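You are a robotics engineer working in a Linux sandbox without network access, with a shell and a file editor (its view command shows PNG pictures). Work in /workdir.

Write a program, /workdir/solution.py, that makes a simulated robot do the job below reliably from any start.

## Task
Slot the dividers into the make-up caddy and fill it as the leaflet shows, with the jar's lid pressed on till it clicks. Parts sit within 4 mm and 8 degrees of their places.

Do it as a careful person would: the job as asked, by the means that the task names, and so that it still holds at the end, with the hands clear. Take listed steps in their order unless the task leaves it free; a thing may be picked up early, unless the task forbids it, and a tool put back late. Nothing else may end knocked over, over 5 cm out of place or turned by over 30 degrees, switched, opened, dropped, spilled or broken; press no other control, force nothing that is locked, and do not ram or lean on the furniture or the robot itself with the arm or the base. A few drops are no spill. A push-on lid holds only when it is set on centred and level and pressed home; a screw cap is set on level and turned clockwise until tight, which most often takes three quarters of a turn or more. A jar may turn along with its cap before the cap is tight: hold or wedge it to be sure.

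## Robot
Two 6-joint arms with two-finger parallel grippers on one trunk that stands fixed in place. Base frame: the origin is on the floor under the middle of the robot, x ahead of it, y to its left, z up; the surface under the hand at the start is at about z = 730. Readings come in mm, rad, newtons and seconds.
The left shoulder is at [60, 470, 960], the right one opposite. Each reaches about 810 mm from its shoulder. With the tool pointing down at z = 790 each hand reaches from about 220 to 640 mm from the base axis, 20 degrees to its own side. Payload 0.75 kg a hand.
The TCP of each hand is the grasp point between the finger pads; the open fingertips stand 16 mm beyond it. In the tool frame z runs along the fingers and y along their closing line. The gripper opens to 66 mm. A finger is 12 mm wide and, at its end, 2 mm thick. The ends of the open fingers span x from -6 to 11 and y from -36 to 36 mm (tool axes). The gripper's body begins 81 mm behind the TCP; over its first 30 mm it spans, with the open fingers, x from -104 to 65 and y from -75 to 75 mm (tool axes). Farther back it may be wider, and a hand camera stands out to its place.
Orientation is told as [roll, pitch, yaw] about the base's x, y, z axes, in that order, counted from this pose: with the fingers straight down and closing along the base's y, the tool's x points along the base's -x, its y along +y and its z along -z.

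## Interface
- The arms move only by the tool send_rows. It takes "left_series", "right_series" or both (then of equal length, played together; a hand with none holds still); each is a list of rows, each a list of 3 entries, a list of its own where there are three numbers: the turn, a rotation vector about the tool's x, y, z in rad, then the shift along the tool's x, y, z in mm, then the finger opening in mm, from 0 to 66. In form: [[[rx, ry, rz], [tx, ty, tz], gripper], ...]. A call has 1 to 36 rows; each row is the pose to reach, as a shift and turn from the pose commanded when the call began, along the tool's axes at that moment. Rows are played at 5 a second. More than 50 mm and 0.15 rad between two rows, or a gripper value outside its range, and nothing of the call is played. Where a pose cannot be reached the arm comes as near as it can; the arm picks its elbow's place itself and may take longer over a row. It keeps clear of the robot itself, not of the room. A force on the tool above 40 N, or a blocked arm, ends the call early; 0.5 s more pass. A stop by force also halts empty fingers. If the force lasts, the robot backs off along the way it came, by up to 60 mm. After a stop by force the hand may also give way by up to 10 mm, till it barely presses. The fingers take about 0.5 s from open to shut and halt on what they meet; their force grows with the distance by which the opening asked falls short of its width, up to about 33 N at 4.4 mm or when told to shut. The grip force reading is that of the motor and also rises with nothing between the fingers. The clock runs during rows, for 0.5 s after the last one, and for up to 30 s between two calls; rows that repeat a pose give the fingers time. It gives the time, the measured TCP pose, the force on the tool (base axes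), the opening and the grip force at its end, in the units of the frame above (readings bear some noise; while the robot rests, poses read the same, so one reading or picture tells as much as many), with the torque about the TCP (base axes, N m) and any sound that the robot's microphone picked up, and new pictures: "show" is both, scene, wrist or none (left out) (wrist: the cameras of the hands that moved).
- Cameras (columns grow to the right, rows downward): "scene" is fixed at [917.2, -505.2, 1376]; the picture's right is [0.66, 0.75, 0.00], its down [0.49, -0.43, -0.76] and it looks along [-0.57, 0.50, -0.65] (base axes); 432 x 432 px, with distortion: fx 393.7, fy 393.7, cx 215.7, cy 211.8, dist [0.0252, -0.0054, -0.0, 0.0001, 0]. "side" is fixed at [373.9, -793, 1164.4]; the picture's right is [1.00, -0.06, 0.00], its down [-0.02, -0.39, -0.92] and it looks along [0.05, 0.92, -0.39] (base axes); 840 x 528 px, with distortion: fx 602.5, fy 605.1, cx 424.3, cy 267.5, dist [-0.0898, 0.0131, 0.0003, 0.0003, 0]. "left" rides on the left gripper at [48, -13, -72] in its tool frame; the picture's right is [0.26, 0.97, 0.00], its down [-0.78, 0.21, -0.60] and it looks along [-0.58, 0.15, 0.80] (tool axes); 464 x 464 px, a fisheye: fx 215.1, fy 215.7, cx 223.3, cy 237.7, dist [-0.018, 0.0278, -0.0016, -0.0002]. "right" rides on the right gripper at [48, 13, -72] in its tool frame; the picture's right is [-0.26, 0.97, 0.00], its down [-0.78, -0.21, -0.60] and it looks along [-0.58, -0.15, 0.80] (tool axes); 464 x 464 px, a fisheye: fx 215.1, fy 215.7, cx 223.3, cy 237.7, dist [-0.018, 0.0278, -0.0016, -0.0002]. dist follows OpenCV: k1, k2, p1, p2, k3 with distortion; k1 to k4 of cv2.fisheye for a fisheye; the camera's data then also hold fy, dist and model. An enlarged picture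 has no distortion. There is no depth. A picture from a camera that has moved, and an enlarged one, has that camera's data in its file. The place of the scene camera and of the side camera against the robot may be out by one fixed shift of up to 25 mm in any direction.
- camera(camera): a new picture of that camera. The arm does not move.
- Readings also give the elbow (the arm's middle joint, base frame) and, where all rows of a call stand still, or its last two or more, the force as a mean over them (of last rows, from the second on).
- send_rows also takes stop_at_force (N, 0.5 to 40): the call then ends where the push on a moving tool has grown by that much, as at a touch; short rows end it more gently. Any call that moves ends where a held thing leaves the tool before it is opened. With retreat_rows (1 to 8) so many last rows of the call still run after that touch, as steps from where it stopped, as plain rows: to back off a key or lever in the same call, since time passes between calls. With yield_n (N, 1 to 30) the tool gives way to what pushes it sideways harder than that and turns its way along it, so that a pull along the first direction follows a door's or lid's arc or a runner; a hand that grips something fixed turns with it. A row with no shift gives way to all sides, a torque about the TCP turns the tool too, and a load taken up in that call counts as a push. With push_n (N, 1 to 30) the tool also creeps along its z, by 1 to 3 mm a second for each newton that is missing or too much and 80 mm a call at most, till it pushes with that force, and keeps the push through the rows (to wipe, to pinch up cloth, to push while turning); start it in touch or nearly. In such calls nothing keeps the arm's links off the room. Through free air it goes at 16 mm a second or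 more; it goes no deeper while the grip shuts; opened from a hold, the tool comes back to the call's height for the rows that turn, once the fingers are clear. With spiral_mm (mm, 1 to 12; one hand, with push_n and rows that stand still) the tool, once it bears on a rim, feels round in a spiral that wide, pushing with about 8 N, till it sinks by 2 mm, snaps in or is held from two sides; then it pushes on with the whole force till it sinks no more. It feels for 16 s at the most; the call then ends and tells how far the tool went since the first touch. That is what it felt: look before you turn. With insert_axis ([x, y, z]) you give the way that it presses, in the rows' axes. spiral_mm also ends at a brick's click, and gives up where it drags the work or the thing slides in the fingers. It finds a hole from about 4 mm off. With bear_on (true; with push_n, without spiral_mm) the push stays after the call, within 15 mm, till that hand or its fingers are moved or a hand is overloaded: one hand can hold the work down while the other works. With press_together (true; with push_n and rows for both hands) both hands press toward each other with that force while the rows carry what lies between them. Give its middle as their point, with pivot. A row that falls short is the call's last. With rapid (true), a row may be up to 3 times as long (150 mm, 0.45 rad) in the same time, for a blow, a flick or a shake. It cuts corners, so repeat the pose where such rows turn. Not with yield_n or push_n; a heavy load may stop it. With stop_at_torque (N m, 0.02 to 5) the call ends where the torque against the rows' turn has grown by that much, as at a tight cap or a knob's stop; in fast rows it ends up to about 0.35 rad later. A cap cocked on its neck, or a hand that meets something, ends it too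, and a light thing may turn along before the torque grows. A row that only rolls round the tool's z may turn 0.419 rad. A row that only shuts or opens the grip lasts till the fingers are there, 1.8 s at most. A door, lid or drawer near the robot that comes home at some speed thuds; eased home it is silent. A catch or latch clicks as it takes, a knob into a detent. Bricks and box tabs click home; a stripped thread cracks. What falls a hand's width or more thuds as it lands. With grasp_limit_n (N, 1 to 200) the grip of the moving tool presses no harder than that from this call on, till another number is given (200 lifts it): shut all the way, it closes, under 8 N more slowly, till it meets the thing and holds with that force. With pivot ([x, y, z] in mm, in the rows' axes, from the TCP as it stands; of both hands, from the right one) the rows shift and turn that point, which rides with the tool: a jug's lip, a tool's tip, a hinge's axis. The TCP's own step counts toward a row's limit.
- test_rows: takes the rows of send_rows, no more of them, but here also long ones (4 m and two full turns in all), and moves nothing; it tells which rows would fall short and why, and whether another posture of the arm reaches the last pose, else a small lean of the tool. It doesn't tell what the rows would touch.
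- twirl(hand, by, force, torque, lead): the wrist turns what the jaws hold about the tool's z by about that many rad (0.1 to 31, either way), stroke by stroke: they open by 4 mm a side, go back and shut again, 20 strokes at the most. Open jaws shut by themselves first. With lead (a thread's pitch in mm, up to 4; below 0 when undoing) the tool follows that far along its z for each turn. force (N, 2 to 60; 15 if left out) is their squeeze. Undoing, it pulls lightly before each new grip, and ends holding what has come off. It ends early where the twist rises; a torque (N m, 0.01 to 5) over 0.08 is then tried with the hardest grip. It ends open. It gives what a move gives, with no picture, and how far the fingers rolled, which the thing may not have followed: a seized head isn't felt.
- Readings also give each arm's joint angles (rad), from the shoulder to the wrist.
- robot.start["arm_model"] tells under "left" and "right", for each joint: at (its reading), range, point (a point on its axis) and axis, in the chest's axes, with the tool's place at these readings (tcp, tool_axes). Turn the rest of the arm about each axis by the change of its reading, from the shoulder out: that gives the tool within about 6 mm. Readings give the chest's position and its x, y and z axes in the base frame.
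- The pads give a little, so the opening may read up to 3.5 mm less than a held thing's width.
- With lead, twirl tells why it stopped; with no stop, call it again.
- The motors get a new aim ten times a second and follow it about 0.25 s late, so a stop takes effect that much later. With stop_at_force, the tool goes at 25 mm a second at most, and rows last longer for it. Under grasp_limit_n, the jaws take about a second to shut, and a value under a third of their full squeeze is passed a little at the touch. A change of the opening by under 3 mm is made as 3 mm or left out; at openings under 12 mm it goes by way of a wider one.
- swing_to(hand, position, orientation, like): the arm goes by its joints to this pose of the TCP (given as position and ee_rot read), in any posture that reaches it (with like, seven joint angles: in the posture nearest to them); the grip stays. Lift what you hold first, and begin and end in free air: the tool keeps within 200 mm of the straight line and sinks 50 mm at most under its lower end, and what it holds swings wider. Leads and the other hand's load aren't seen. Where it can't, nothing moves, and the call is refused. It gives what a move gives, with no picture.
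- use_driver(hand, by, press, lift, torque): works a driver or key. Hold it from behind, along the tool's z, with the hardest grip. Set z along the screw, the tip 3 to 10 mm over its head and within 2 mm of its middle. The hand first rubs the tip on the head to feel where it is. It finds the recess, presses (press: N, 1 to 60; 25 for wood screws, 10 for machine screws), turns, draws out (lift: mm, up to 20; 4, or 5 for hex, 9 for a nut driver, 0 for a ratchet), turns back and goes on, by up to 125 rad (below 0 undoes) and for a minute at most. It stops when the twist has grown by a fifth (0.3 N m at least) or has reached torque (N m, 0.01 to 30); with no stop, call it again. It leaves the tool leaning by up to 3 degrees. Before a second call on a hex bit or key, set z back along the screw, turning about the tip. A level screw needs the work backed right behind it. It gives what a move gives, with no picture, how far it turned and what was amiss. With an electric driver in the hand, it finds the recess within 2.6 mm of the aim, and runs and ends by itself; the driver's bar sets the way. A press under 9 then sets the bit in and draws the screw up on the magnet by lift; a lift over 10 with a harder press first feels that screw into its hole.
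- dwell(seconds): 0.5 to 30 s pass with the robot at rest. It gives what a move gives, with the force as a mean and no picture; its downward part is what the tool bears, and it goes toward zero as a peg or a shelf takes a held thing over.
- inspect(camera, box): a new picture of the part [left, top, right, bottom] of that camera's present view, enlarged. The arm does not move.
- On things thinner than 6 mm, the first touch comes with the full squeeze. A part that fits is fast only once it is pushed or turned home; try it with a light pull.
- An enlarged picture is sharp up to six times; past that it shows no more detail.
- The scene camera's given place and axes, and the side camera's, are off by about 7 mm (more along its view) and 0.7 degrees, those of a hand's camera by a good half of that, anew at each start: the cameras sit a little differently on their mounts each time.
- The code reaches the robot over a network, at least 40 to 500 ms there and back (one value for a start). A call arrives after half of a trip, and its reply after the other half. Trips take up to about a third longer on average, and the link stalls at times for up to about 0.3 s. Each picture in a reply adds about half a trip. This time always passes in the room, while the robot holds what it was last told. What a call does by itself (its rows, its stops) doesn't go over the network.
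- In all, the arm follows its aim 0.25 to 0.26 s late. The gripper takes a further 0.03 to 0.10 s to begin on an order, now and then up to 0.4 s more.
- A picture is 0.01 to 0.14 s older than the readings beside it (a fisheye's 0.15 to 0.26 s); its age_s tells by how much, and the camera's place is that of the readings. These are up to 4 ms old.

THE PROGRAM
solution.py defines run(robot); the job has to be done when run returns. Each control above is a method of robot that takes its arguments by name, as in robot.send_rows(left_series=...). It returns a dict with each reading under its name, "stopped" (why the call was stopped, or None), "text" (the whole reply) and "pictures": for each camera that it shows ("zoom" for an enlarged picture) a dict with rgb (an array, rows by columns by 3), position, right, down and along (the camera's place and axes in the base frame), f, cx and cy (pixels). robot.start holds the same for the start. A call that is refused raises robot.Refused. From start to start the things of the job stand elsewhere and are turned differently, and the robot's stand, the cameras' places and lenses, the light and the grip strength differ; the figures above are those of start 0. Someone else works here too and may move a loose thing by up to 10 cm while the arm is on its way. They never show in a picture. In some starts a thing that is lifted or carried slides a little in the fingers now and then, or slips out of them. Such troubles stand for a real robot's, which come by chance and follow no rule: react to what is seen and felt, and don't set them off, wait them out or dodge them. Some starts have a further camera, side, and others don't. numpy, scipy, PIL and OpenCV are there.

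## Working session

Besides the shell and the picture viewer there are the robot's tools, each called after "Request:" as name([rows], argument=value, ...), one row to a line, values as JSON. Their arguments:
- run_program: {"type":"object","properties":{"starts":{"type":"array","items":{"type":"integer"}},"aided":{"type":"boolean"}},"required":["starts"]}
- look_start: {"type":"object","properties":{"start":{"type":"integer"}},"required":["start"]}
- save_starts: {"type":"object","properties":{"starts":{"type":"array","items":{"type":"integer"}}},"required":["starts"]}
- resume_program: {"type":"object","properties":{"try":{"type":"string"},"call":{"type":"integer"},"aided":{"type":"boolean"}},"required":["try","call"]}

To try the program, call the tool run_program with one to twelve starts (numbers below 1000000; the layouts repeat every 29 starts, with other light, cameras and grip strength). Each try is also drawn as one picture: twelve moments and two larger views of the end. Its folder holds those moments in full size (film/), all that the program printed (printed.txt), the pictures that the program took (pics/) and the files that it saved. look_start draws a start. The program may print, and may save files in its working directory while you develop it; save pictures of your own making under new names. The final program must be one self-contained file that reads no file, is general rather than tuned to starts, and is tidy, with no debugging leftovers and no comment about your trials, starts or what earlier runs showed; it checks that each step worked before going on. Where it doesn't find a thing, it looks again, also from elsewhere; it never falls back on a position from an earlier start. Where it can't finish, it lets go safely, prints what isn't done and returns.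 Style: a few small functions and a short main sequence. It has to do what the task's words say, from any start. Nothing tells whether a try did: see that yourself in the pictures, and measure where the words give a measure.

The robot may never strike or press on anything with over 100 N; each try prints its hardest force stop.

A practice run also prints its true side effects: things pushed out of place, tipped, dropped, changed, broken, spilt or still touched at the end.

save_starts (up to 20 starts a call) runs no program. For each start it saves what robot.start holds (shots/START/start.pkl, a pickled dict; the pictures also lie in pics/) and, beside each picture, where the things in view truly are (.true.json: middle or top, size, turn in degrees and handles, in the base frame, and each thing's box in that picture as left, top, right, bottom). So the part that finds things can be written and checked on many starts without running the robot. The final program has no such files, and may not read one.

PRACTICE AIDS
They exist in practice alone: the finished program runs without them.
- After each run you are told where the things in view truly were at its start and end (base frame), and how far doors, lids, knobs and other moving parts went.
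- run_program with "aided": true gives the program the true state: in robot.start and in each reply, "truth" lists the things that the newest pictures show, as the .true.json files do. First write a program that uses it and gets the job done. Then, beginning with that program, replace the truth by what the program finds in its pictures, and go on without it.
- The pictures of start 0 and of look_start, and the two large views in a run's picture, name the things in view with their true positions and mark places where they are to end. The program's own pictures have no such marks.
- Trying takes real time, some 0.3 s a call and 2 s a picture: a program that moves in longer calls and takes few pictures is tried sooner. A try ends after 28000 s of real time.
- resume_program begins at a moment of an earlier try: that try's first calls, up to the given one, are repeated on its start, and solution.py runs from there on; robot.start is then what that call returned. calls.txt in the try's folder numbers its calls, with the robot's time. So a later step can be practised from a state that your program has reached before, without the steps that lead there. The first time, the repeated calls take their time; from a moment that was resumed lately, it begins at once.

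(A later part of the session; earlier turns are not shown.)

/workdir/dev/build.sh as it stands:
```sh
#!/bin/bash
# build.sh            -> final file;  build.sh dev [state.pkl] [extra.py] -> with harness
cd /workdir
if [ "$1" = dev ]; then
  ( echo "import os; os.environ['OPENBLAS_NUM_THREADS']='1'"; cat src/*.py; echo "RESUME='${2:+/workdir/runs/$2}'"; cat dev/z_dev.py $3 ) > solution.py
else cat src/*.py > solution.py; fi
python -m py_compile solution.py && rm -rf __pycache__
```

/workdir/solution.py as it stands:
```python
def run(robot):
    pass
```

```bash
cd /workdir/dev; ./build.sh dev; cat fake.py | head -120; (timeout 570 python fake.py 10 > /tmp/f10.txt 2>&1 &); timeout 570 python fake.py 9 > /tmp/f9.txt 2>&1; tail -n 8 /tmp/f9.txt /tmp/f10.txt | cut -c1-200
```

```text
"""kinematic stand-in for the robot with rendered pictures: python fake.py START"""
from world import *
import io
RESUME=''
exec(open('/workdir/dev/z_dev.py').read())
class Fake:
    class Refused(Exception): pass
    def __init__(s,n):
        s.Bi,s.fixed,s.parts=world(n); s.s0=truth.start(n); s.start=s.s0; s.t=0; s.rng=np.random.default_rng(n)
        s.arms={h:Arm(s,h,s.Bi) for h in ('left','right')}
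        for a in s.arms.values(): a.errors[6:12]=s.rng.normal(0,.015,6); a.cmd=forward(a.command); a.width=66
        s.start=s.reply(); s.start['pictures']={'scene':s.s0['pictures']['scene'],**{h:s.render(h) for h in s.arms}}
    def reply(s):
        r=dict(stopped=None,text='',time_s=s.t,pictures={})
        for h,a in s.arms.items():
            T=a.shoulder@forward(a.joints); r[h+'_position']=T[:3,3]; r[h+'_ee_rot']=Rotation.from_matrix(T[:3,:3]*(-1,1,-1)).as_euler('xyz'); r[h+'_opening']=a.width; r[h+'_force']=[0,0,0]
            if a.load and a.load.name=='jar lid' and a.load.pose[2,3]<60 and abs(a.load.pose[0,3]-76)<9: r['text']='sound: a click'
        return r
    def render(s,h,box=None):
        a=s.arms[h]; p=dict(s.s0['pictures'][h]); C=a.shoulder@forward(a.joints)@a.mount
        p.update(position=C[:3,3],right=C[:3,0],down=C[:3,1],along=C[:3,2])
        if box:
            r=View(p,pose(),None).rays(np.reshape(box,(2,2))*1.); u=r[:,:2]/r[:,2:]; f=464/np.ptp(u,axis=0).max(); p.update(f=f,fy=f,cx=-f*u[0,0],cy=-f*u[0,1],model='pin')
        v=View(p,a.tool()@a.mount,None); px=vector(*np.meshgrid(np.arange(464),np.arange(464)))
        d,c,_=v.expect(s.fixed+s.parts+[Thing('j',fingers(a.width)+palm(a.width,a.side)[:2],a.tool())]+[b.body() for b in s.arms.values() if b is not a],px)
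        p['rgb']=cv2.GaussianBlur(c.reshape(464,464,3),(0,0),.7).clip(0,255).astype(np.uint8); return p
    def camera(s,camera): return dict(text='',pictures={camera:s.render(camera)})
    def inspect(s,camera,box): return dict(text='',pictures={'zoom':s.render(camera,box)})
    def send_rows(s,**kw):
        (k,rows),=kw.items(); a=s.arms[k.split('_')[0]]; C=a.cmd; assert len(rows)<=36
        for w,t,g in rows:
            T=C@pose(Rotation.from_rotvec(w).as_matrix(),t); o=offset(a.cmd,T); assert norm(o[:3])<=50 and norm(o[3:])<=.15,o; a.cmd=T
            q=backward(T); a.joints=np.clip(a.joints,q-lead(q,1),q-lead(q,-1))
            if a.load and not all(b.load is a.load for b in s.arms.values()): a.load.pose=a.tool()@a.hold
            pts=apply(a.tool(),hand_feelers(round(a.width),round(a.width),a.side))
            if a.load: pts=np.vstack([pts,apply(a.load.pose,a.load.feelers)])
            for t in s.fixed+s.parts+[b.body() for b in s.arms.values() if b is not a]:
                if t is not a.load and not (a.load and (a.load.name,t.name) in (('gold lipstick','lipstick holder'),('blusher brush','brush stand'),('jar lid','cotton pad jar'))) and clearance(pts,[t])<-3.5: say('!!HIT',t.name,clearance(pts,[t]).round(1))
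        if g==0 and not a.load:
            p=min(s.parts,key=lambda p:clearance(apply(a.tool(),PADS[None]),[p])); a.load=p; a.hold=inverse(a.tool())@p.pose
            z=apply(inverse(a.hold),PADS)[2]; a.width=min(GRIPS[p.name],key=lambda g:abs(g.z-z)).width-1
        elif g>0: a.load=None; a.width=g
        s.t+=.2*len(rows)+.7; return s.reply()
n=int(sys.argv[1]); os.makedirs(f'/tmp/fake{n}',exist_ok=True); os.chdir(f'/tmp/fake{n}'); time.sleep=lambda s:None
run(Fake(n),False)
==> /tmp/f9.txt <==
Setback: the blusher brush has not stayed in its place
The caddy is complete.
calls 599 t 927 cpu 277

==> /tmp/f10.txt <==
```

```bash
sleep 60; tail -n 8 /tmp/f10.txt | cut -c1-200; grep -hE 'MOVE|TROUBLE|PLAN|Error' /tmp/fake10/log.txt | cut -c1-150 | head -50; grep -h HIT /tmp/fake{9,10}/log.txt | awk '{print $5,$6}' | sort | uniq -c | sort -rn | head
```

```text
Setback: the jar lid has not stayed in its place
The caddy is complete.
calls 587 t 867 cpu 288
[271 405s c142] TROUBLE the jar lid has not stayed in its place
     11 tray -4.0
     11 tray -3.8
      5 tray -3.9
      3 tray -3.5
      3 socket -8.2
      3 socket -8.1
      2 socket -9.3
      1 tray -3.7
      1 tray -3.6
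      1 socket -7.6
```

```bash
cd /workdir; dev/build.sh dev; rm -rf /tmp/src_r15; cp -r src /tmp/src_r15; df -h /workdir | tail -1; du -sh runs
```

```text
/dev/vda        252G  7.8G   74G  10% /
5.0G	runs
```

Request:
run_program(starts=[96,97,99,100,101,102,103,105,106,108,110,111], aided=true)

```text
start 96: the program ran to its end; ended at 1784 s after 772 calls; force stops 0; side effects: none; picture: runs/015_start96/film.png
truly, at the start (base frame, mm): short divider middle [619.0, 295.0, 758.0], turned -32.0 degrees; short divider middle [592.0, 252.0, 758.0], turned -32.0 degrees; handle divider middle [646.0, 337.0, 788.0], turned -32.0 degrees; lipstick holder middle [429.0, 219.0, 766.0], turned -101.0 degrees; gold lipstick middle [646.0, 13.0, 765.0], turned 38.0 degrees; gold lipstick middle [549.0, 227.0, 775.0], turned -148.0 degrees; gold lipstick middle [340.0, 135.0, 775.0], turned -104.0 degrees; gold lipstick middle [335.0, -8.0, 775.0], turned 72.0 degrees; brush stand middle [524.0, 356.0, 768.0], turned 61.0 degrees; blusher brush middle [399.0, -268.0, 807.0], turned -122.0 degrees; cotton pad jar middle [388.0, -89.0, 769.0], turned -122.0 degrees; toner bottle middle [478.0, -134.0, 799.0], turned -122.0 degrees; cologne bottle middle [383.0, -358.0, 772.0], turned -113.0 degrees; cold cream jar middle [273.0, -72.0, 769.0], turned -33.0 degrees; jar lid middle [337.0, -170.0, 753.0], turned -122.0 degrees; purple work board middle [476.0, 68.0, 752.0], turned -122.0 degrees
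truly, at the end (base frame, mm): short divider middle [542.0, 71.0, 764.0], turned -33.0 degrees; short divider middle [501.0, 7.0, 764.0], turned -33.0 degrees; handle divider middle [522.0, 38.0, 794.0], turned -123.0 degrees; lipstick holder middle [535.0, 120.0, 772.0], turned -122.0 degrees; gold lipstick middle [529.0, 140.0, 807.0], turned 18.0 degrees; gold lipstick middle [555.0, 126.0, 807.0], turned 118.0 degrees; gold lipstick middle [515.0, 116.0, 807.0], turned -138.0 degrees; gold lipstick middle [539.0, 100.0, 807.0], turned 51.0 degrees; brush stand middle [593.0, 84.0, 774.0], turned -64.0 degrees; blusher brush middle [592.0, 83.0, 827.0], turned 42.0 degrees; cotton pad jar middle [512.0, -42.0, 775.0], turned -134.0 degrees; toner bottle middle [551.0, 19.0, 805.0], turned -46.0 degrees; cologne bottle middle [491.0, 57.0, 788.0], turned -22.0 degrees; cold cream jar middle [452.0, -8.0, 775.0], turned -141.0 degrees; jar lid middle [512.0, -42.0, 812.0], turned -53.0 degrees
The caddy is complete.
calls 772 t 1783 cpu 212

start 97: the program ran to its end; ended at 1736 s after 848 calls; force stops 0; side effects: none; picture: runs/015_start97/film.png
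truly, at the start (base frame, mm): short divider middle [425.0, 300.0, 758.0], turned -2.0 degrees; short divider middle [424.0, 250.0, 758.0], turned -2.0 degrees; handle divider middle [427.0, 350.0, 788.0], turned -2.0 degrees; lipstick holder middle [369.0, 203.0, 766.0], turned -79.0 degrees; gold lipstick middle [528.0, 179.0, 775.0], turned -76.0 degrees; gold lipstick middle [612.0, 12.0, 740.0], turned 84.0 degrees; gold lipstick middle [267.0, -102.0, 775.0], turned -69.0 degrees; gold lipstick middle [368.0, -120.0, 775.0], turned 88.0 degrees; brush stand middle [461.0, 198.0, 768.0], turned 92.0 degrees; blusher brush middle [522.0, -296.0, 807.0], turned -92.0 degrees; cotton pad jar middle [421.0, -148.0, 769.0], turned -92.0 degrees; toner bottle middle [522.0, -141.0, 799.0], turned -92.0 degrees; cologne bottle middle [523.0, -362.0, 772.0], turned 0.0 degrees; cold cream jar middle [292.0, -188.0, 769.0], turned 35.0 degrees; jar lid middle [418.0, -243.0, 753.0], turned -92.0 degrees; purple work board middle [417.0, 32.0, 752.0], turned -92.0 degrees
truly, at the end (base frame, mm): short divider middle [471.0, 53.0, 764.0], turned -1.0 degrees; short divider middle [469.0, -23.0, 764.0], turned -1.0 degrees; handle divider middle [470.0, 16.0, 794.0], turned -91.0 degrees; lipstick holder middle [437.0, 92.0, 772.0], turned 0.0 degrees; gold lipstick middle [452.0, 77.0, 807.0], turned -46.0 degrees; gold lipstick middle [612.0, 12.0, 740.0], turned 84.0 degrees; gold lipstick middle [422.0, 78.0, 807.0], turned 6.0 degrees; gold lipstick middle [453.0, 106.0, 807.0], turned 71.0 degrees; brush stand middle [506.0, 91.0, 774.0], turned 13.0 degrees; blusher brush middle [506.0, 91.0, 827.0], turned -16.0 degrees; cotton pad jar middle [505.0,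 -62.0, 775.0], turned -141.0 degrees; toner bottle middle [507.0, 17.0, 805.0], turned -51.0 degrees; cologne bottle middle [435.0, 17.0, 788.0], turned 65.0 degrees; cold cream jar middle [432.0, -59.0, 775.0], turned -37.0 degrees; jar lid middle [505.0, -62.0, 812.0], turned -11.0 degrees
Setback: stopped in row 7 (right hand): the held thing left the tool; the commanded pose is now the measured one
Setback: no hand can get at the gold lipstick
Setback: no hand can get at the gold lipstick
Setback: no hand can get at the gold lipstick
Setback: no hand can get at the gold lipstick
Setback: no hand can get at the gold lipstick
Setback: no hand can get at the gold lipstick
Setback: no hand can get at the gold lipstick
Setback: no hand can get at the gold lipstick
Setback: no hand can get at the gold lipstick
Not done: gold lipstick
calls 848 t 1736 cpu 467

start 99: the program ran to its end; ended at 2209 s after 1034 calls; force stops 8, the hardest at 73 N; side effects: none; picture: runs/015_start99/film.png
truly, at the start (base frame, mm): short divider middle [462.0, 224.0, 758.0], turned -5.0 degrees; short divider middle [457.0, 174.0, 758.0], turned -5.0 degrees; handle divider middle [466.0, 273.0, 788.0], turned -5.0 degrees; lipstick holder middle [327.0, 156.0, 766.0], turned -36.0 degrees; gold lipstick middle [656.0, 192.0, 740.0], turned 82.0 degrees; gold lipstick middle [623.0, 45.0, 765.0], turned 74.0 degrees; gold lipstick middle [282.0, -57.0, 775.0], turned 64.0 degrees; gold lipstick middle [633.0, -73.0, 740.0], turned 82.0 degrees; brush stand middle [584.0, 115.0, 768.0], turned 164.0 degrees; blusher brush middle [525.0, -377.0, 807.0], turned -95.0 degrees; cotton pad jar middle [433.0, -224.0, 769.0], turned -95.0 degrees; toner bottle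 middle [524.0, -244.0, 799.0], turned 2.0 degrees; cologne bottle middle [540.0, -449.0, 772.0], turned 88.0 degrees; cold cream jar middle [296.0, -169.0, 769.0], turned 56.0 degrees; jar lid middle [425.0, -318.0, 753.0], turned -95.0 degrees; purple work board middle [439.0, -43.0, 752.0], turned -95.0 degrees
truly, at the end (base frame, mm): short divider middle [488.0, -7.0, 764.0], turned -5.0 degrees; short divider middle [482.0, -82.0, 764.0], turned 175.0 degrees; handle divider middle [485.0, -45.0, 794.0], turned -95.0 degrees; lipstick holder middle [327.0, 156.0, 766.0], turned -36.0 degrees; gold lipstick middle [324.0, 27.0, 775.0], turned 75.0 degrees; gold lipstick middle [623.0, 45.0, 765.0], turned 74.0 degrees; gold lipstick middle [282.0, -57.0, 775.0], turned 64.0 degrees; gold lipstick middle [319.0, -293.0, 775.0], turned 79.0 degrees; brush stand middle [527.0, 28.0, 774.0], turned 111.0 degrees; blusher brush middle [526.0, -377.0, 807.0], turned -95.0 degrees; cotton pad jar middle [509.0, -117.0, 775.0], turned -67.0 degrees; toner bottle middle [522.0, -46.0, 805.0], turned -45.0 degrees; cologne bottle middle [540.0, -449.0, 772.0], turned 88.0 degrees; cold cream jar middle [296.0, -168.0, 769.0], turned 56.0 degrees; jar lid middle [509.0, -117.0, 812.0], turned -128.0 degrees; caddy tray middle [485.0, -45.0, 756.0], turned -95.0 degrees
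Setback: the short divider has not stayed in its place
Setback: the jar lid has not stayed in its place
Setback: stopped in row 22 (right hand): the force on the tool passed its limit at 57 N (the readings are from after the stop); the commanded pose is now the measured one
Setback: stopped in row 23 (right hand): the force on the tool passed its limit at 54 N (the readings are from after the stop); the commanded pose is now the measured one
Setback: stopped in row 23 (right hand): the force on the tool passed its limit at 54 N (the readings are from after the stop); the commanded pose is now the measured one
Setback: stopped in row 23 (right hand): the force on the tool passed its limit at 50 N (the readings are from after the stop); the commanded pose is now the measured one
Setback: stopped in row 23 (right hand): the force on the tool passed its limit at 53 N (the readings are from after the stop); the commanded pose is now the measured one
Setback: stopped in row 23 (right hand): the force on the tool passed its limit at 73 N (the readings are from after the stop); the commanded pose is now the measured one
Setback: stopped in row 23 (right hand): the force on the tool passed its limit at 49 N (the readings are from after the stop); the commanded pose is now the measured one
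Setback: stopped in row 23 (right hand): the force on the tool passed its limit at 51 N (the readings are from after the stop); the commanded pose is now the measured one
Not done: cotton pad jar, jar lid, blusher brush, lipstick holder, cold cream jar, cologne bottle, gold lipstick, gold lipstick, gold lipstick, gold lipstick
calls 1034 t 2208 cpu 386

start 100: the program ran to its end; ended at 974 s after 291 calls; force stops 0; side effects: none; picture: runs/015_start100/film.png
truly, at the start (base frame, mm): short divider middle [462.0, 197.0, 758.0], turned -3.0 degrees; short divider middle [459.0, 147.0, 758.0], turned -3.0 degrees; handle divider middle [464.0, 247.0, 788.0], turned -3.0 degrees; lipstick holder middle [346.0, 205.0, 766.0], turned 93.0 degrees; gold lipstick middle [278.0, -51.0, 765.0], turned -173.0 degrees; gold lipstick middle [597.0, -30.0, 775.0], turned 104.0 degrees; gold lipstick middle [436.0, -227.0, 775.0], turned -53.0 degrees; gold lipstick middle [649.0, -134.0, 740.0], turned 87.0 degrees; brush stand middle [594.0, 137.0, 768.0], turned -145.0 degrees; blusher brush middle [547.0, -401.0, 807.0], turned -93.0 degrees; cotton pad jar middle [334.0, -187.0, 769.0], turned -25.0 degrees; toner bottle middle [550.0, -246.0, 799.0], turned -93.0 degrees; cologne bottle middle [445.0, -462.0, 772.0], turned 27.0 degrees; cold cream jar middle [354.0, -284.0, 769.0], turned 110.0 degrees; jar lid middle [445.0, -346.0, 753.0], turned -93.0 degrees; purple work board middle [448.0, -71.0, 752.0], turned -93.0 degrees
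truly, at the end (base frame, mm): short divider middle [462.0, 197.0, 758.0], turned -3.0 degrees; short divider middle [459.0, 147.0, 758.0], turned -3.0 degrees; handle divider middle [464.0, 247.0, 788.0], turned -3.0 degrees; lipstick holder middle [346.0, 205.0, 766.0], turned 93.0 degrees; gold lipstick middle [278.0, -51.0, 765.0], turned -173.0 degrees; gold lipstick middle [597.0, -30.0, 775.0], turned 104.0 degrees; gold lipstick middle [436.0, -227.0, 775.0], turned -53.0 degrees; gold lipstick middle [649.0, -134.0, 740.0], turned 87.0 degrees; brush stand middle [594.0, 137.0, 768.0], turned -145.0 degrees; blusher brush middle [547.0, -401.0, 807.0], turned -93.0 degrees; cotton pad jar middle [334.0, -187.0, 769.0], turned -25.0 degrees; toner bottle middle [550.0, -246.0, 799.0], turned -93.0 degrees; cologne bottle middle [445.0, -462.0, 772.0], turned 27.0 degrees; cold cream jar middle [354.0, -284.0, 769.0], turned 110.0 degrees; jar lid middle [445.0, -346.0, 753.0], turned -93.0 degrees
Setback: the gold lipstick is not where it was
Setback: the gold lipstick is not where it was
Setback: the gold lipstick is not where it was
Setback: the gold lipstick is not where it was
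Setback: the gold lipstick is not where it was
Setback: the gold lipstick is not where it was
Setback: the gold lipstick is not where it was
Setback: the gold lipstick is not where it was
Setback: the gold lipstick is not where it was
Setback: the gold lipstick is not where it was
Not done: short divider, short divider, handle divider, toner bottle, cotton pad jar, brush stand, jar lid, blusher brush, lipstick holder, cold cream jar, cologne bottle, gold lipstick, gold lipstick, gold lipstick, gold lipstick
calls 291 t 974 cpu 325

start 101: the program ran to its end; ended at 1481 s after 709 calls; force stops 0; side effects: none; picture: runs/015_start101/film.png
truly, at the start (base frame, mm): short divider middle [436.0, 338.0, 758.0], turned -2.0 degrees; short divider middle [434.0, 288.0, 758.0], turned -2.0 degrees; handle divider middle [437.0, 388.0, 788.0], turned -2.0 degrees; lipstick holder middle [304.0, 249.0, 766.0], turned 58.0 degrees; gold lipstick middle [579.0, 101.0, 775.0], turned -46.0 degrees; gold lipstick middle [286.0, 181.0, 775.0], turned 85.0 degrees; gold lipstick middle [277.0, -17.0, 775.0], turned -48.0 degrees; gold lipstick middle [308.0, 62.0, 775.0], turned -45.0 degrees; brush stand middle [575.0, 252.0, 768.0], turned 116.0 degrees; blusher brush middle [533.0, -258.0, 807.0], turned -92.0 degrees; cotton pad jar middle [433.0, -110.0, 769.0], turned -92.0 degrees; toner bottle middle [554.0, -159.0, 799.0], turned -150.0 degrees; cologne bottle middle [452.0, -318.0, 776.0], turned 53.0 degrees; cold cream jar middle [345.0, -162.0, 769.0], turned 78.0 degrees; jar lid middle [430.0, -205.0, 753.0], turned -92.0 degrees; caddy tray middle [473.0, 68.0, 756.0], turned -92.0 degrees
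truly, at the end (base frame, mm): short divider middle [477.0, 98.0, 764.0], turned 0.0 degrees; short divider middle [477.0, 22.0, 764.0], turned 0.0 degrees; handle divider middle [477.0, 60.0, 794.0], turned -90.0 degrees; lipstick holder middle [442.0, 136.0, 772.0], turned -180.0 degrees; gold lipstick middle [427.0, 149.0, 807.0], turned -72.0 degrees; gold lipstick middle [428.0, 122.0, 807.0], turned 177.0 degrees; gold lipstick middle [457.0, 121.0, 807.0], turned 14.0 degrees; gold lipstick middle [456.0, 150.0, 807.0], turned -6.0 degrees; brush stand middle [515.0, 138.0, 774.0], turned 63.0 degrees; blusher brush middle [514.0, 138.0, 827.0], turned 37.0 degrees; cotton pad jar middle [514.0, -15.0, 775.0], turned -131.0 degrees; toner bottle middle [514.0, 60.0, 805.0], turned -103.0 degrees; cologne bottle middle [441.0, 61.0, 788.0], turned 151.0 degrees; cold cream jar middle [443.0, -17.0, 775.0], turned 154.0 degrees; jar lid middle [514.0, -15.0, 812.0], turned 9.0 degrees
The caddy is complete.
calls 709 t 1481 cpu 207

start 102: the program ran to its end; ended at 2829 s after 1237 calls; force stops 0; side effects: none; picture: runs/015_start102/film.png
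truly, at the start (base frame, mm): short divider middle [358.0, 339.0, 758.0], turned 4.0 degrees; short divider middle [362.0, 289.0, 758.0], turned 4.0 degrees; handle divider middle [355.0, 388.0, 788.0], turned 4.0 degrees; lipstick holder middle [253.0, 215.0, 766.0], turned 16.0 degrees; gold lipstick middle [324.0, 248.0, 775.0], turned -21.0 degrees; gold lipstick middle [259.0, 120.0, 775.0], turned 62.0 degrees; gold lipstick middle [283.0, -56.0, 775.0], turned 125.0 degrees; gold lipstick middle [549.0, 78.0, 765.0], turned 128.0 degrees; brush stand middle [529.0, 314.0, 766.0], turned -84.0 degrees; blusher brush middle [514.0, -245.0, 807.0], turned -86.0 degrees; cotton pad jar middle [391.0, -122.0, 769.0], turned -54.0 degrees; toner bottle middle [499.0, -91.0, 799.0], turned -86.0 degrees; cologne bottle middle [303.0, -241.0, 782.0], turned 84.0 degrees; cold cream jar middle [261.0, -126.0, 769.0], turned -142.0 degrees; jar lid middle [406.0, -202.0, 753.0], turned -86.0 degrees; caddy tray middle [422.0, 74.0, 756.0], turned -86.0 degrees
truly, at the end (base frame, mm): short divider middle [420.0, 108.0, 764.0], turned 5.0 degrees; short divider middle [426.0, 32.0, 764.0], turned -175.0 degrees; handle divider middle [422.0, 70.0, 794.0], turned -85.0 degrees; lipstick holder middle [383.0, 142.0, 772.0], turned 5.0 degrees; gold lipstick middle [370.0, 127.0, 807.0], turned 32.0 degrees; gold lipstick middle [399.0, 129.0, 807.0], turned -175.0 degrees; gold lipstick middle [397.0, 159.0, 807.0], turned 131.0 degrees; gold lipstick middle [367.0, 155.0, 807.0], turned 169.0 degrees; brush stand middle [452.0, 149.0, 774.0], turned 169.0 degrees; blusher brush middle [451.0, 149.0, 827.0], turned -145.0 degrees; cotton pad jar middle [464.0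, -2.0, 775.0], turned -100.0 degrees; toner bottle middle [459.0, 75.0, 805.0], turned -127.0 degrees; cologne bottle middle [388.0, 68.0, 788.0], turned -1.0 degrees; cold cream jar middle [394.0, -7.0, 775.0], turned 144.0 degrees; jar lid middle [464.0, -2.0, 812.0], turned -163.0 degrees
Setback: the cotton pad jar or its place is not to be seen
Setback: the cotton pad jar or its place is not to be seen
Setback: the cotton pad jar or its place is not to be seen
Setback: the cotton pad jar or its place is not to be seen
Setback: the cotton pad jar or its place is not to be seen
Setback: the cotton pad jar or its place is not to be seen
Setback: the cotton pad jar or its place is not to be seen
Setback: the cotton pad jar or its place is not to be seen
Setback: the cotton pad jar or its place is not to be seen
Not done: cotton pad jar
calls 1237 t 2829 cpu 502

start 103: the program ran to its end; ended at 2364 s after 596 calls; force stops 0; side effects: none; picture: runs/015_start103/film.png
truly, at the start (base frame, mm): short divider middle [551.0, 154.0, 758.0], turned -15.0 degrees; short divider middle [539.0, 106.0, 758.0], turned -15.0 degrees; handle divider middle [564.0, 203.0, 788.0], turned -15.0 degrees; lipstick holder middle [441.0, 69.0, 766.0], turned -67.0 degrees; gold lipstick middle [556.0, 47.0, 775.0], turned -1.0 degrees; gold lipstick middle [336.0, -54.0, 775.0], turned 99.0 degrees; gold lipstick middle [333.0, -106.0, 775.0], turned 66.0 degrees; gold lipstick middle [612.0, -202.0, 775.0], turned 124.0 degrees; brush stand middle [512.0, 274.0, 764.0], turned 161.0 degrees; blusher brush middle [512.0, -448.0, 807.0], turned -105.0 degrees; cotton pad jar middle [447.0, -281.0, 769.0], turned -105.0 degrees; toner bottle middle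 [546.0, -297.0, 799.0], turned -105.0 degrees; cologne bottle middle [456.0, -500.0, 772.0], turned 156.0 degrees; cold cream jar middle [356.0, -227.0, 769.0], turned 168.0 degrees; jar lid middle [423.0, -373.0, 753.0], turned -105.0 degrees; purple work board middle [483.0, -105.0, 752.0], turned -105.0 degrees
truly, at the end (base frame, mm): short divider middle [551.0, 154.0, 758.0], turned -15.0 degrees; short divider middle [539.0, 106.0, 758.0], turned -15.0 degrees; handle divider middle [564.0, 203.0, 788.0], turned -15.0 degrees; lipstick holder middle [441.0, 69.0, 766.0], turned -67.0 degrees; gold lipstick middle [556.0, 47.0, 775.0], turned -1.0 degrees; gold lipstick middle [336.0, -54.0, 775.0], turned 99.0 degrees; gold lipstick middle [333.0, -106.0, 775.0], turned 66.0 degrees; gold lipstick middle [612.0, -202.0, 775.0], turned 124.0 degrees; brush stand middle [512.0, 274.0, 764.0], turned 161.0 degrees; blusher brush middle [512.0, -448.0, 807.0], turned -105.0 degrees; cotton pad jar middle [447.0, -281.0, 769.0], turned -105.0 degrees; toner bottle middle [546.0, -297.0, 799.0], turned -105.0 degrees; cologne bottle middle [456.0, -500.0, 772.0], turned 156.0 degrees; cold cream jar middle [356.0, -227.0, 769.0], turned 168.0 degrees; jar lid middle [423.0, -373.0, 753.0], turned -105.0 degrees
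Setback: no hand can get at the short divider
Setback: no hand can get at the short divider
Setback: no hand can get at the short divider
Setback: no hand can get at the short divider
Setback: no hand can get at the short divider
Setback: no hand can get at the short divider
Setback: no hand can get at the short divider
Setback: no hand can get at the short divider
Setback: no hand can get at the short divider
Setback: no hand can get at the short divider
Not done: short divider, short divider, handle divider, toner bottle, cotton pad jar, brush stand, jar lid, blusher brush, lipstick holder, cold cream jar, cologne bottle, gold lipstick, gold lipstick, gold lipstick, gold lipstick
calls 596 t 2363 cpu 1828

start 105: the program ran to its end; ended at 1924 s after 876 calls; force stops 0; side effects: none; picture: runs/015_start105/film.png
truly, at the start (base frame, mm): short divider middle [338.0, 293.0, 758.0], turned 10.0 degrees; short divider middle [346.0, 243.0, 758.0], turned 10.0 degrees; handle divider middle [330.0, 342.0, 788.0], turned 10.0 degrees; lipstick holder middle [357.0, 404.0, 763.0], turned -85.0 degrees; gold lipstick middle [558.0, 211.0, 740.0], turned 99.0 degrees; gold lipstick middle [456.0, 324.0, 775.0], turned 67.0 degrees; gold lipstick middle [520.0, -179.0, 775.0], turned -77.0 degrees; gold lipstick middle [331.0, -188.0, 775.0], turned 133.0 degrees; brush stand middle [254.0, 76.0, 768.0], turned 88.0 degrees; blusher brush middle [550.0, -273.0, 807.0], turned -80.0 degrees; cotton pad jar middle [416.0, -166.0, 769.0], turned 44.0 degrees; toner bottle middle [632.0, -123.0, 756.0], turned 92.0 degrees; cologne bottle middle [312.0, -279.0, 782.0], turned -130.0 degrees; cold cream jar middle [284.0, -128.0, 769.0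], turned -5.0 degrees; jar lid middle [438.0, -241.0, 753.0], turned -80.0 degrees; purple work board middle [383.0, 28.0, 752.0], turned -80.0 degrees
truly, at the end (base frame, mm): short divider middle [425.0, 66.0, 764.0], turned 11.0 degrees; short divider middle [440.0, -8.0, 764.0], turned 11.0 degrees; handle divider middle [433.0, 29.0, 794.0], turned -79.0 degrees; lipstick holder middle [360.0, 405.0, 762.0], turned -85.0 degrees; gold lipstick middle [558.0, 211.0, 740.0], turned 99.0 degrees; gold lipstick middle [456.0, 323.0, 775.0], turned 67.0 degrees; gold lipstick middle [520.0, -179.0, 775.0], turned -77.0 degrees; gold lipstick middle [331.0, -188.0, 775.0], turned 133.0 degrees; brush stand middle [454.0, 111.0, 774.0], turned -7.0 degrees; blusher brush middle [453.0, 111.0, 827.0], turned -11.0 degrees; cotton pad jar middle [482.0, -39.0, 775.0], turned 9.0 degrees; toner bottle middle [468.0, 36.0, 805.0], turned 129.0 degrees; cologne bottle middle [312.0, -279.0, 782.0], turned -130.0 degrees; cold cream jar middle [284.0, -128.0, 769.0], turned -5.0 degrees; jar lid middle [482.0, -39.0, 812.0], turned -2.0 degrees; purple work board middle [383.0, 28.0, 752.0], turned -80.0 degrees
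Setback: the blusher brush has not stayed in its place
Setback: the lipstick holder cannot be made out
Setback: the lipstick holder cannot be made out
Setback: the lipstick holder cannot be made out
Setback: the lipstick holder cannot be made out
Setback: the lipstick holder cannot be made out
Setback: the lipstick holder cannot be made out
Setback: the lipstick holder cannot be made out
Setback: the lipstick holder cannot be made out
Setback: the lipstick holder cannot be made out
Not done: lipstick holder, cold cream jar, cologne bottle, gold lipstick, gold lipstick, gold lipstick, gold lipstick
calls 876 t 1923 cpu 282

start 106: the program ran to its end; ended at 1359 s after 697 calls; force stops 0; side effects: none; picture: runs/015_start106/film.png
truly, at the start (base frame, mm): short divider middle [580.0, 211.0, 758.0], turned -33.0 degrees; short divider middle [553.0, 169.0, 758.0], turned -33.0 degrees; handle divider middle [607.0, 254.0, 788.0], turned -33.0 degrees; lipstick holder middle [469.0, 264.0, 766.0], turned -130.0 degrees; gold lipstick middle [692.0, 135.0, 775.0], turned 35.0 degrees; gold lipstick middle [558.0, 108.0, 775.0], turned 107.0 degrees; gold lipstick middle [542.0, -136.0, 775.0], turned -63.0 degrees; gold lipstick middle [275.0, -157.0, 775.0], turned -62.0 degrees; brush stand middle [686.0, 52.0, 764.0], turned 61.0 degrees; blusher brush middle [358.0, -350.0, 807.0], turned -123.0 degrees; cotton pad jar middle [402.0, -186.0, 769.0], turned 51.0 degrees; toner bottle middle [539.0, -317.0, 756.0], turned -119.0 degrees; cologne bottle middle [236.0, -342.0, 777.0], turned 88.0 degrees; cold cream jar middle [225.0, -99.0, 769.0], turned -97.0 degrees; jar lid middle [296.0, -252.0, 753.0], turned -123.0 degrees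; caddy tray middle [474.0, -39.0, 756.0], turned -123.0 degrees
truly, at the end (base frame, mm): short divider middle [498.0, -14.0, 764.0], turned -32.0 degrees; short divider middle [458.0, -78.0, 764.0], turned -32.0 degrees; handle divider middle [478.0, -46.0, 794.0], turned -122.0 degrees; lipstick holder middle [488.0, 37.0, 772.0], turned -124.0 degrees; gold lipstick middle [468.0, 33.0, 807.0], turned 46.0 degrees; gold lipstick middle [491.0, 17.0, 807.0], turned 77.0 degrees; gold lipstick middle [507.0, 40.0, 807.0], turned -86.0 degrees; gold lipstick middle [484.0, 56.0, 807.0], turned -54.0 degrees; brush stand middle [548.0, 1.0, 774.0], turned 3.0 degrees; blusher brush middle [548.0, 0.0, 827.0], turned -180.0 degrees; cotton pad jar middle [468.0, -129.0, 775.0], turned 58.0 degrees; toner bottle middle [509.0, -64.0, 805.0], turned -44.0 degrees; cologne bottle middle [448.0, -27.0, 788.0], turned -117.0 degrees; cold cream jar middle [407.0, -91.0, 775.0], turned 120.0 degrees; jar lid middle [468.0, -129.0, 812.0], turned -45.0 degrees
Setback: the brush stand is not where it was
The caddy is complete.
calls 697 t 1359 cpu 251

start 108: the program ran to its end; ended at 2761 s after 627 calls; force stops 0; side effects: none; picture: runs/015_start108/film.png
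truly, at the start (base frame, mm): short divider middle [521.0, 156.0, 758.0], turned -8.0 degrees; short divider middle [514.0, 107.0, 758.0], turned -8.0 degrees; handle divider middle [529.0, 206.0, 788.0], turned -8.0 degrees; lipstick holder middle [364.0, 77.0, 766.0], turned 94.0 degrees; gold lipstick middle [661.0, -101.0, 765.0], turned 57.0 degrees; gold lipstick middle [512.0, 59.0, 775.0], turned -4.0 degrees; gold lipstick middle [320.0, -167.0, 775.0], turned -158.0 degrees; gold lipstick middle [339.0, -132.0, 775.0], turned 168.0 degrees; brush stand middle [660.0, 101.0, 768.0], turned -104.0 degrees; blusher brush middle [547.0, -447.0, 807.0], turned -98.0 degrees; cotton pad jar middle [441.0, -298.0, 769.0], turned 131.0 degrees; toner bottle middle [689.0, -303.0, 777.0], turned 90.0 degrees; cologne bottle middle [421.0, -458.0, 782.0], turned 98.0 degrees; cold cream jar middle [335.0, -282.0, 769.0], turned 133.0 degrees; jar lid middle [451.0, -382.0, 753.0], turned -98.0 degrees; purple work board middle [482.0, -109.0, 752.0], turned -98.0 degrees
truly, at the end (base frame, mm): short divider middle [521.0, 156.0, 758.0], turned -8.0 degrees; short divider middle [514.0, 107.0, 758.0], turned -8.0 degrees; handle divider middle [529.0, 206.0, 788.0], turned -8.0 degrees; lipstick holder middle [364.0, 77.0, 766.0], turned 94.0 degrees; gold lipstick middle [661.0, -101.0, 765.0], turned 57.0 degrees; gold lipstick middle [512.0, 59.0, 775.0], turned -4.0 degrees; gold lipstick middle [320.0, -167.0, 775.0], turned -158.0 degrees; gold lipstick middle [339.0, -132.0, 775.0], turned 168.0 degrees; brush stand middle [660.0, 101.0, 768.0], turned -104.0 degrees; blusher brush middle [547.0, -447.0, 807.0], turned -98.0 degrees; cotton pad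 jar middle [441.0, -298.0, 769.0], turned 131.0 degrees; toner bottle middle [689.0, -303.0, 777.0], turned 90.0 degrees; cologne bottle middle [421.0, -458.0, 782.0], turned 98.0 degrees; cold cream jar middle [335.0, -282.0, 769.0], turned 133.0 degrees; jar lid middle [451.0, -382.0, 753.0], turned -98.0 degrees; purple work board middle [482.0, -109.0, 752.0], turned -98.0 degrees
Setback: no hand can get at the short divider
Setback: no hand can get at the short divider
Setback: no hand can get at the short divider
Setback: no hand can get at the short divider
Setback: no hand can get at the short divider
Setback: no hand can get at the short divider
Setback: no hand can get at the short divider
Setback: no hand can get at the short divider
Setback: no hand can get at the short divider
Setback: no hand can get at the short divider
Not done: short divider, short divider, handle divider, toner bottle, cotton pad jar, brush stand, jar lid, blusher brush, lipstick holder, cold cream jar, cologne bottle, gold lipstick, gold lipstick, gold lipstick, gold lipstick
calls 627 t 2761 cpu 1435

start 110: the program ran to its end; ended at 1600 s after 881 calls; force stops 0; side effects: none; picture: runs/015_start110/film.png
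truly, at the start (base frame, mm): short divider middle [365.0, 315.0, 758.0], turned 4.0 degrees; short divider middle [368.0, 265.0, 758.0], turned 4.0 degrees; handle divider middle [361.0, 364.0, 788.0], turned 4.0 degrees; lipstick holder middle [238.0, 266.0, 766.0], turned -122.0 degrees; gold lipstick middle [249.0, 135.0, 775.0], turned 87.0 degrees; gold lipstick middle [383.0, 224.0, 775.0], turned 135.0 degrees; gold lipstick middle [254.0, -190.0, 775.0], turned 103.0 degrees; gold lipstick middle [270.0, 35.0, 775.0], turned -109.0 degrees; brush stand middle [555.0, 194.0, 763.0], turned 62.0 degrees; blusher brush middle [519.0, -269.0, 807.0], turned -86.0 degrees; cotton pad jar middle [382.0, -139.0, 769.0], turned -105.0 degrees; toner bottle middle [553.0, -145.0, 799.0], turned 5.0 degrees; cologne bottle middle [556.0, -329.0, 772.0], turned 165.0 degrees; cold cream jar middle [293.0, -121.0, 769.0], turned -35.0 degrees; jar lid middle [411.0, -227.0, 753.0], turned -86.0 degrees; caddy tray middle [428.0, 50.0, 756.0], turned -86.0 degrees
truly, at the end (base frame, mm): short divider middle [427.0, 84.0, 764.0], turned 4.0 degrees; short divider middle [432.0, 9.0, 764.0], turned 4.0 degrees; handle divider middle [430.0, 47.0, 794.0], turned -86.0 degrees; lipstick holder middle [390.0, 119.0, 772.0], turned -89.0 degrees; gold lipstick middle [403.0, 135.0, 807.0], turned 147.0 degrees; gold lipstick middle [375.0, 105.0, 807.0], turned 171.0 degrees; gold lipstick middle [375.0, 133.0, 807.0], turned 164.0 degrees; gold lipstick middle [405.0, 105.0, 807.0], turned -17.0 degrees; brush stand middle [461.0, 126.0, 774.0], turned -36.0 degrees; blusher brush middle [460.0, 126.0, 827.0], turned -12.0 degrees; cotton pad jar middle [471.0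, -29.0, 775.0], turned -148.0 degrees; toner bottle middle [466.0, 51.0, 805.0], turned 40.0 degrees; cologne bottle middle [393.0, 45.0, 788.0], turned -135.0 degrees; cold cream jar middle [399.0, -32.0, 775.0], turned -84.0 degrees; jar lid middle [471.0, -29.0, 812.0], turned -6.0 degrees
Setback: the lipstick holder is not where it was
The caddy is complete.
calls 881 t 1600 cpu 280

start 111: the program ran to its end; ended at 1273 s after 702 calls; force stops 0; side effects: none; picture: runs/015_start111/film.png
truly, at the start (base frame, mm): short divider middle [390.0, 232.0, 758.0], turned 2.0 degrees; short divider middle [392.0, 182.0, 758.0], turned 2.0 degrees; handle divider middle [388.0, 282.0, 788.0], turned 2.0 degrees; lipstick holder middle [576.0, 26.0, 762.0], turned 18.0 degrees; gold lipstick middle [246.0, 176.0, 775.0], turned -50.0 degrees; gold lipstick middle [267.0, 37.0, 775.0], turned 161.0 degrees; gold lipstick middle [361.0, -181.0, 775.0], turned -1.0 degrees; gold lipstick middle [274.0, -170.0, 775.0], turned -60.0 degrees; brush stand middle [563.0, 142.0, 765.0], turned 73.0 degrees; blusher brush middle [523.0, -357.0, 807.0], turned -88.0 degrees; cotton pad jar middle [393.0, -237.0, 769.0], turned 77.0 degrees; toner bottle middle [513.0, -202.0, 799.0], turned -88.0 degrees; cologne bottle middle [422.0, -415.0, 777.0], turned 123.0 degrees; cold cream jar middle [309.0, -239.0, 769.0], turned -88.0 degrees; jar lid middle [417.0, -310.0, 753.0], turned -88.0 degrees; caddy tray middle [443.0, -34.0, 756.0], turned -88.0 degrees
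truly, at the end (base frame, mm): short divider middle [442.0, 1.0, 764.0], turned 2.0 degrees; short divider middle [445.0, -74.0, 764.0], turned 2.0 degrees; handle divider middle [444.0, -36.0, 794.0], turned -88.0 degrees; lipstick holder middle [407.0, 38.0, 772.0], turned 92.0 degrees; gold lipstick middle [393.0, 23.0, 807.0], turned 75.0 degrees; gold lipstick middle [420.0, 53.0, 807.0], turned -166.0 degrees; gold lipstick middle [392.0, 51.0, 807.0], turned 13.0 degrees; gold lipstick middle [423.0, 24.0, 807.0], turned 10.0 degrees; brush stand middle [477.0, 40.0, 774.0], turned 24.0 degrees; blusher brush middle [477.0, 41.0, 827.0], turned -141.0 degrees; cotton pad jar middle [482.0, -111.0, 775.0], turned -129.0 degrees; toner bottle middle [480.0, -34.0, 805.0], turned -121.0 degrees; cologne bottle middle [408.0, -37.0, 788.0], turned -147.0 degrees; cold cream jar middle [411.0, -112.0, 775.0], turned -147.0 degrees; jar lid middle [482.0, -111.0, 812.0], turned 1.0 degrees
The caddy is complete.
calls 702 t 1273 cpu 187
```

```bash
cd /workdir
cd dev; for s in 103 108 100 97; do echo == $s; grep -E 'SURVEY|PLAN' ../runs/015_start$s/log.txt | head -2 | sed -E 's/  +/ /g; s/\[ /[/g' | cut -c1-700; done; python ev.py 015_start{96,101,102,106,110,111}
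```

```text
== 103
[56 185s c170] SURVEY lost ['leaflet', 'toner bottle', 'brush stand', 'jar lid', 'lipstick holder', 'cotton pad jar', 'cold cream jar', 'cologne bottle', 'gold lipstick', 'gold lipstick', 'gold lipstick', 'gold lipstick', 'blusher brush', 'handle divider'] short[-218 0 0] short[-268 0 0] handl[-318 0 0] blush[325 115 0] toner[0 0 0] stand[0 0 0] lid[0 0 0] holde[0 0 0] pad[0 0 0] cream[0 0 0] colog[0 0 0] gold[0 0 0] gold[0 0 0] gold[0 0 0] gold[0 0 0] leafl[0 0 0] tray[0 45 0]
[56 185s c171] PLAN short short handl toner pad stand lid blush holde cream colog gold gold gold gold short:inf short:inf
== 108
[67 271s c139] SURVEY lost ['leaflet', 'toner bottle', 'brush stand', 'jar lid', 'lipstick holder', 'cotton pad jar', 'cold cream jar', 'cologne bottle', 'gold lipstick', 'gold lipstick', 'blusher brush', 'gold lipstick'] short[-218 0 0] short[-268 0 0] handl[-318 0 0] blush[325 115 0] toner[0 0 0] stand[0 0 0] lid[0 0 0] holde[0 0 0] pad[0 0 0] cream[0 0 0] colog[0 0 0] gold[0 0 0] gold[-521 446 -10] gold[-309 399 -10] gold[0 0 0] leafl[0 0 0] tray[0 45 0]
[67 271s c140] PLAN short short handl toner pad stand lid blush holde cream colog gold gold gold gold short:inf short:inf handl:inf
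== 100
[19 41s c33] SURVEY lost [] short[-219 0 0] short[-268 0 0] handl[-318 0 0] blush[326 116 0] toner[170 111 0] stand[-214 135 0] lid[275 11 0] holde[-272 -115 0] pad[122 -109 0] cream[217 -83 0] colog[391 17 -10] gold[53 169 -3]t90 gold[156 -4 0] gold[-48 147 0] gold[-12 -172 -10] leafl[82 260 -10] tray[0 45 0]
[19 41s c60] PLAN gold^ gold^ short short handl toner pad stand lid blush holde cream colog gold gold gold gold short:6.9 short:7.4 handl:6.1 toner:1.7 pad:3.7 stand:3.6 lid:1.8 blush:3.0 holde:7.5 cream:1.8 colog:1.6 gold:inf gold^:9.2 gold:1.9 gold:4.5 gold:inf gold^:3.0 gold:2.1 gold:2.2
== 97
[19 38s c32] SURVEY lost [] short[-219 0 0] short[-268 0 0] handl[-319 0 0] blush[325 116 0] toner[170 110 0] stand[-167 39 0] lid[275 11 0] holde[-170 -52 0] pad[180 11 0] cream[223 -118 0] colog[391 119 -10] gold[-150 106 0] gold[153 -44 0] gold[138 -146 0] gold[12 161 -4]t88 leafl[-24 242 -10] tray[-1 45 0]
[19 38s c63] PLAN short short handl toner pad stand lid blush holde cream colog gold gold gold gold short:5.2 short:2.7 handl:2.5 toner:2.3 pad:3.8 stand:2.8 lid:2.0 blush:4.7 holde:3.2 cream:2.0 colog:1.9 gold:1.5 gold:2.4 gold:1.9 gold:inf gold^:inf gold:2.2 gold^:inf gold:2.2
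015_start96 tray moved 9 |  div0.7 div0.3 div1.0 bot1.0 jar2.6 lid2.6 sta0.6 bru1.2 jar2.8 bot1.8 hol2.5 lip2.2 lip1.4 lip2.3 lip2.3
     94:caddy tray 4mm (during short di) 126:caddy tray 4mm (during short di) 178:short divider 4mm (during handle d) 664:lipstick holder 4mm (during gold lip)
015_start101 tray moved 9 |  div0.0 div0.0 div0.0 bot1.5 jar1.8 lid1.8 sta3.2 bru2.5 jar1.8 bot1.1 hol0.5 lip1.5 lip1.1 lip1.1 lip0.5
     136:caddy tray 4mm (during short di) 369:cotton pad jar 4mm (during jar lid) 372:cotton pad jar 4mm (during jar lid) 672:lipstick holder 4mm (during gold lip)
015_start102 tray moved 3 |  div0.9 div1.2 div1.4 bot1.1 jar1.1 lid1.1 sta0.8 bru1.1 jar0.8 bot0.4 hol2.6 lip2.4 lip2.7 lip2.8 lip2.5
    
015_start106 tray moved 8 |  div0.3 div0.3 div0.0 bot1.2 jar0.3 lid0.3 sta1.4 bru0.5 jar0.9 bot0.2 hol0.3 lip0.4 lip1.8 lip2.2 lip1.3
     123:caddy tray 4mm (during short di) 628:lipstick holder 4mm (during gold lip)
015_start110 tray moved 3 |  div1.1 div0.4 div1.0 bot2.2 jar3.0 lid3.0 sta2.0 bru1.1 jar0.7 bot0.8 hol2.2 lip1.5 lip0.2 lip2.3 lip2.3
     844:lipstick holder 4mm (during gold lip)
015_start111 tray moved 2 |  div1.2 div0.3 div0.0 bot0.9 jar0.3 lid0.3 sta1.2 bru0.3 jar1.2 bot0.6 hol1.3 lip1.3 lip0.7 lip2.0 lip2.3
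    
```

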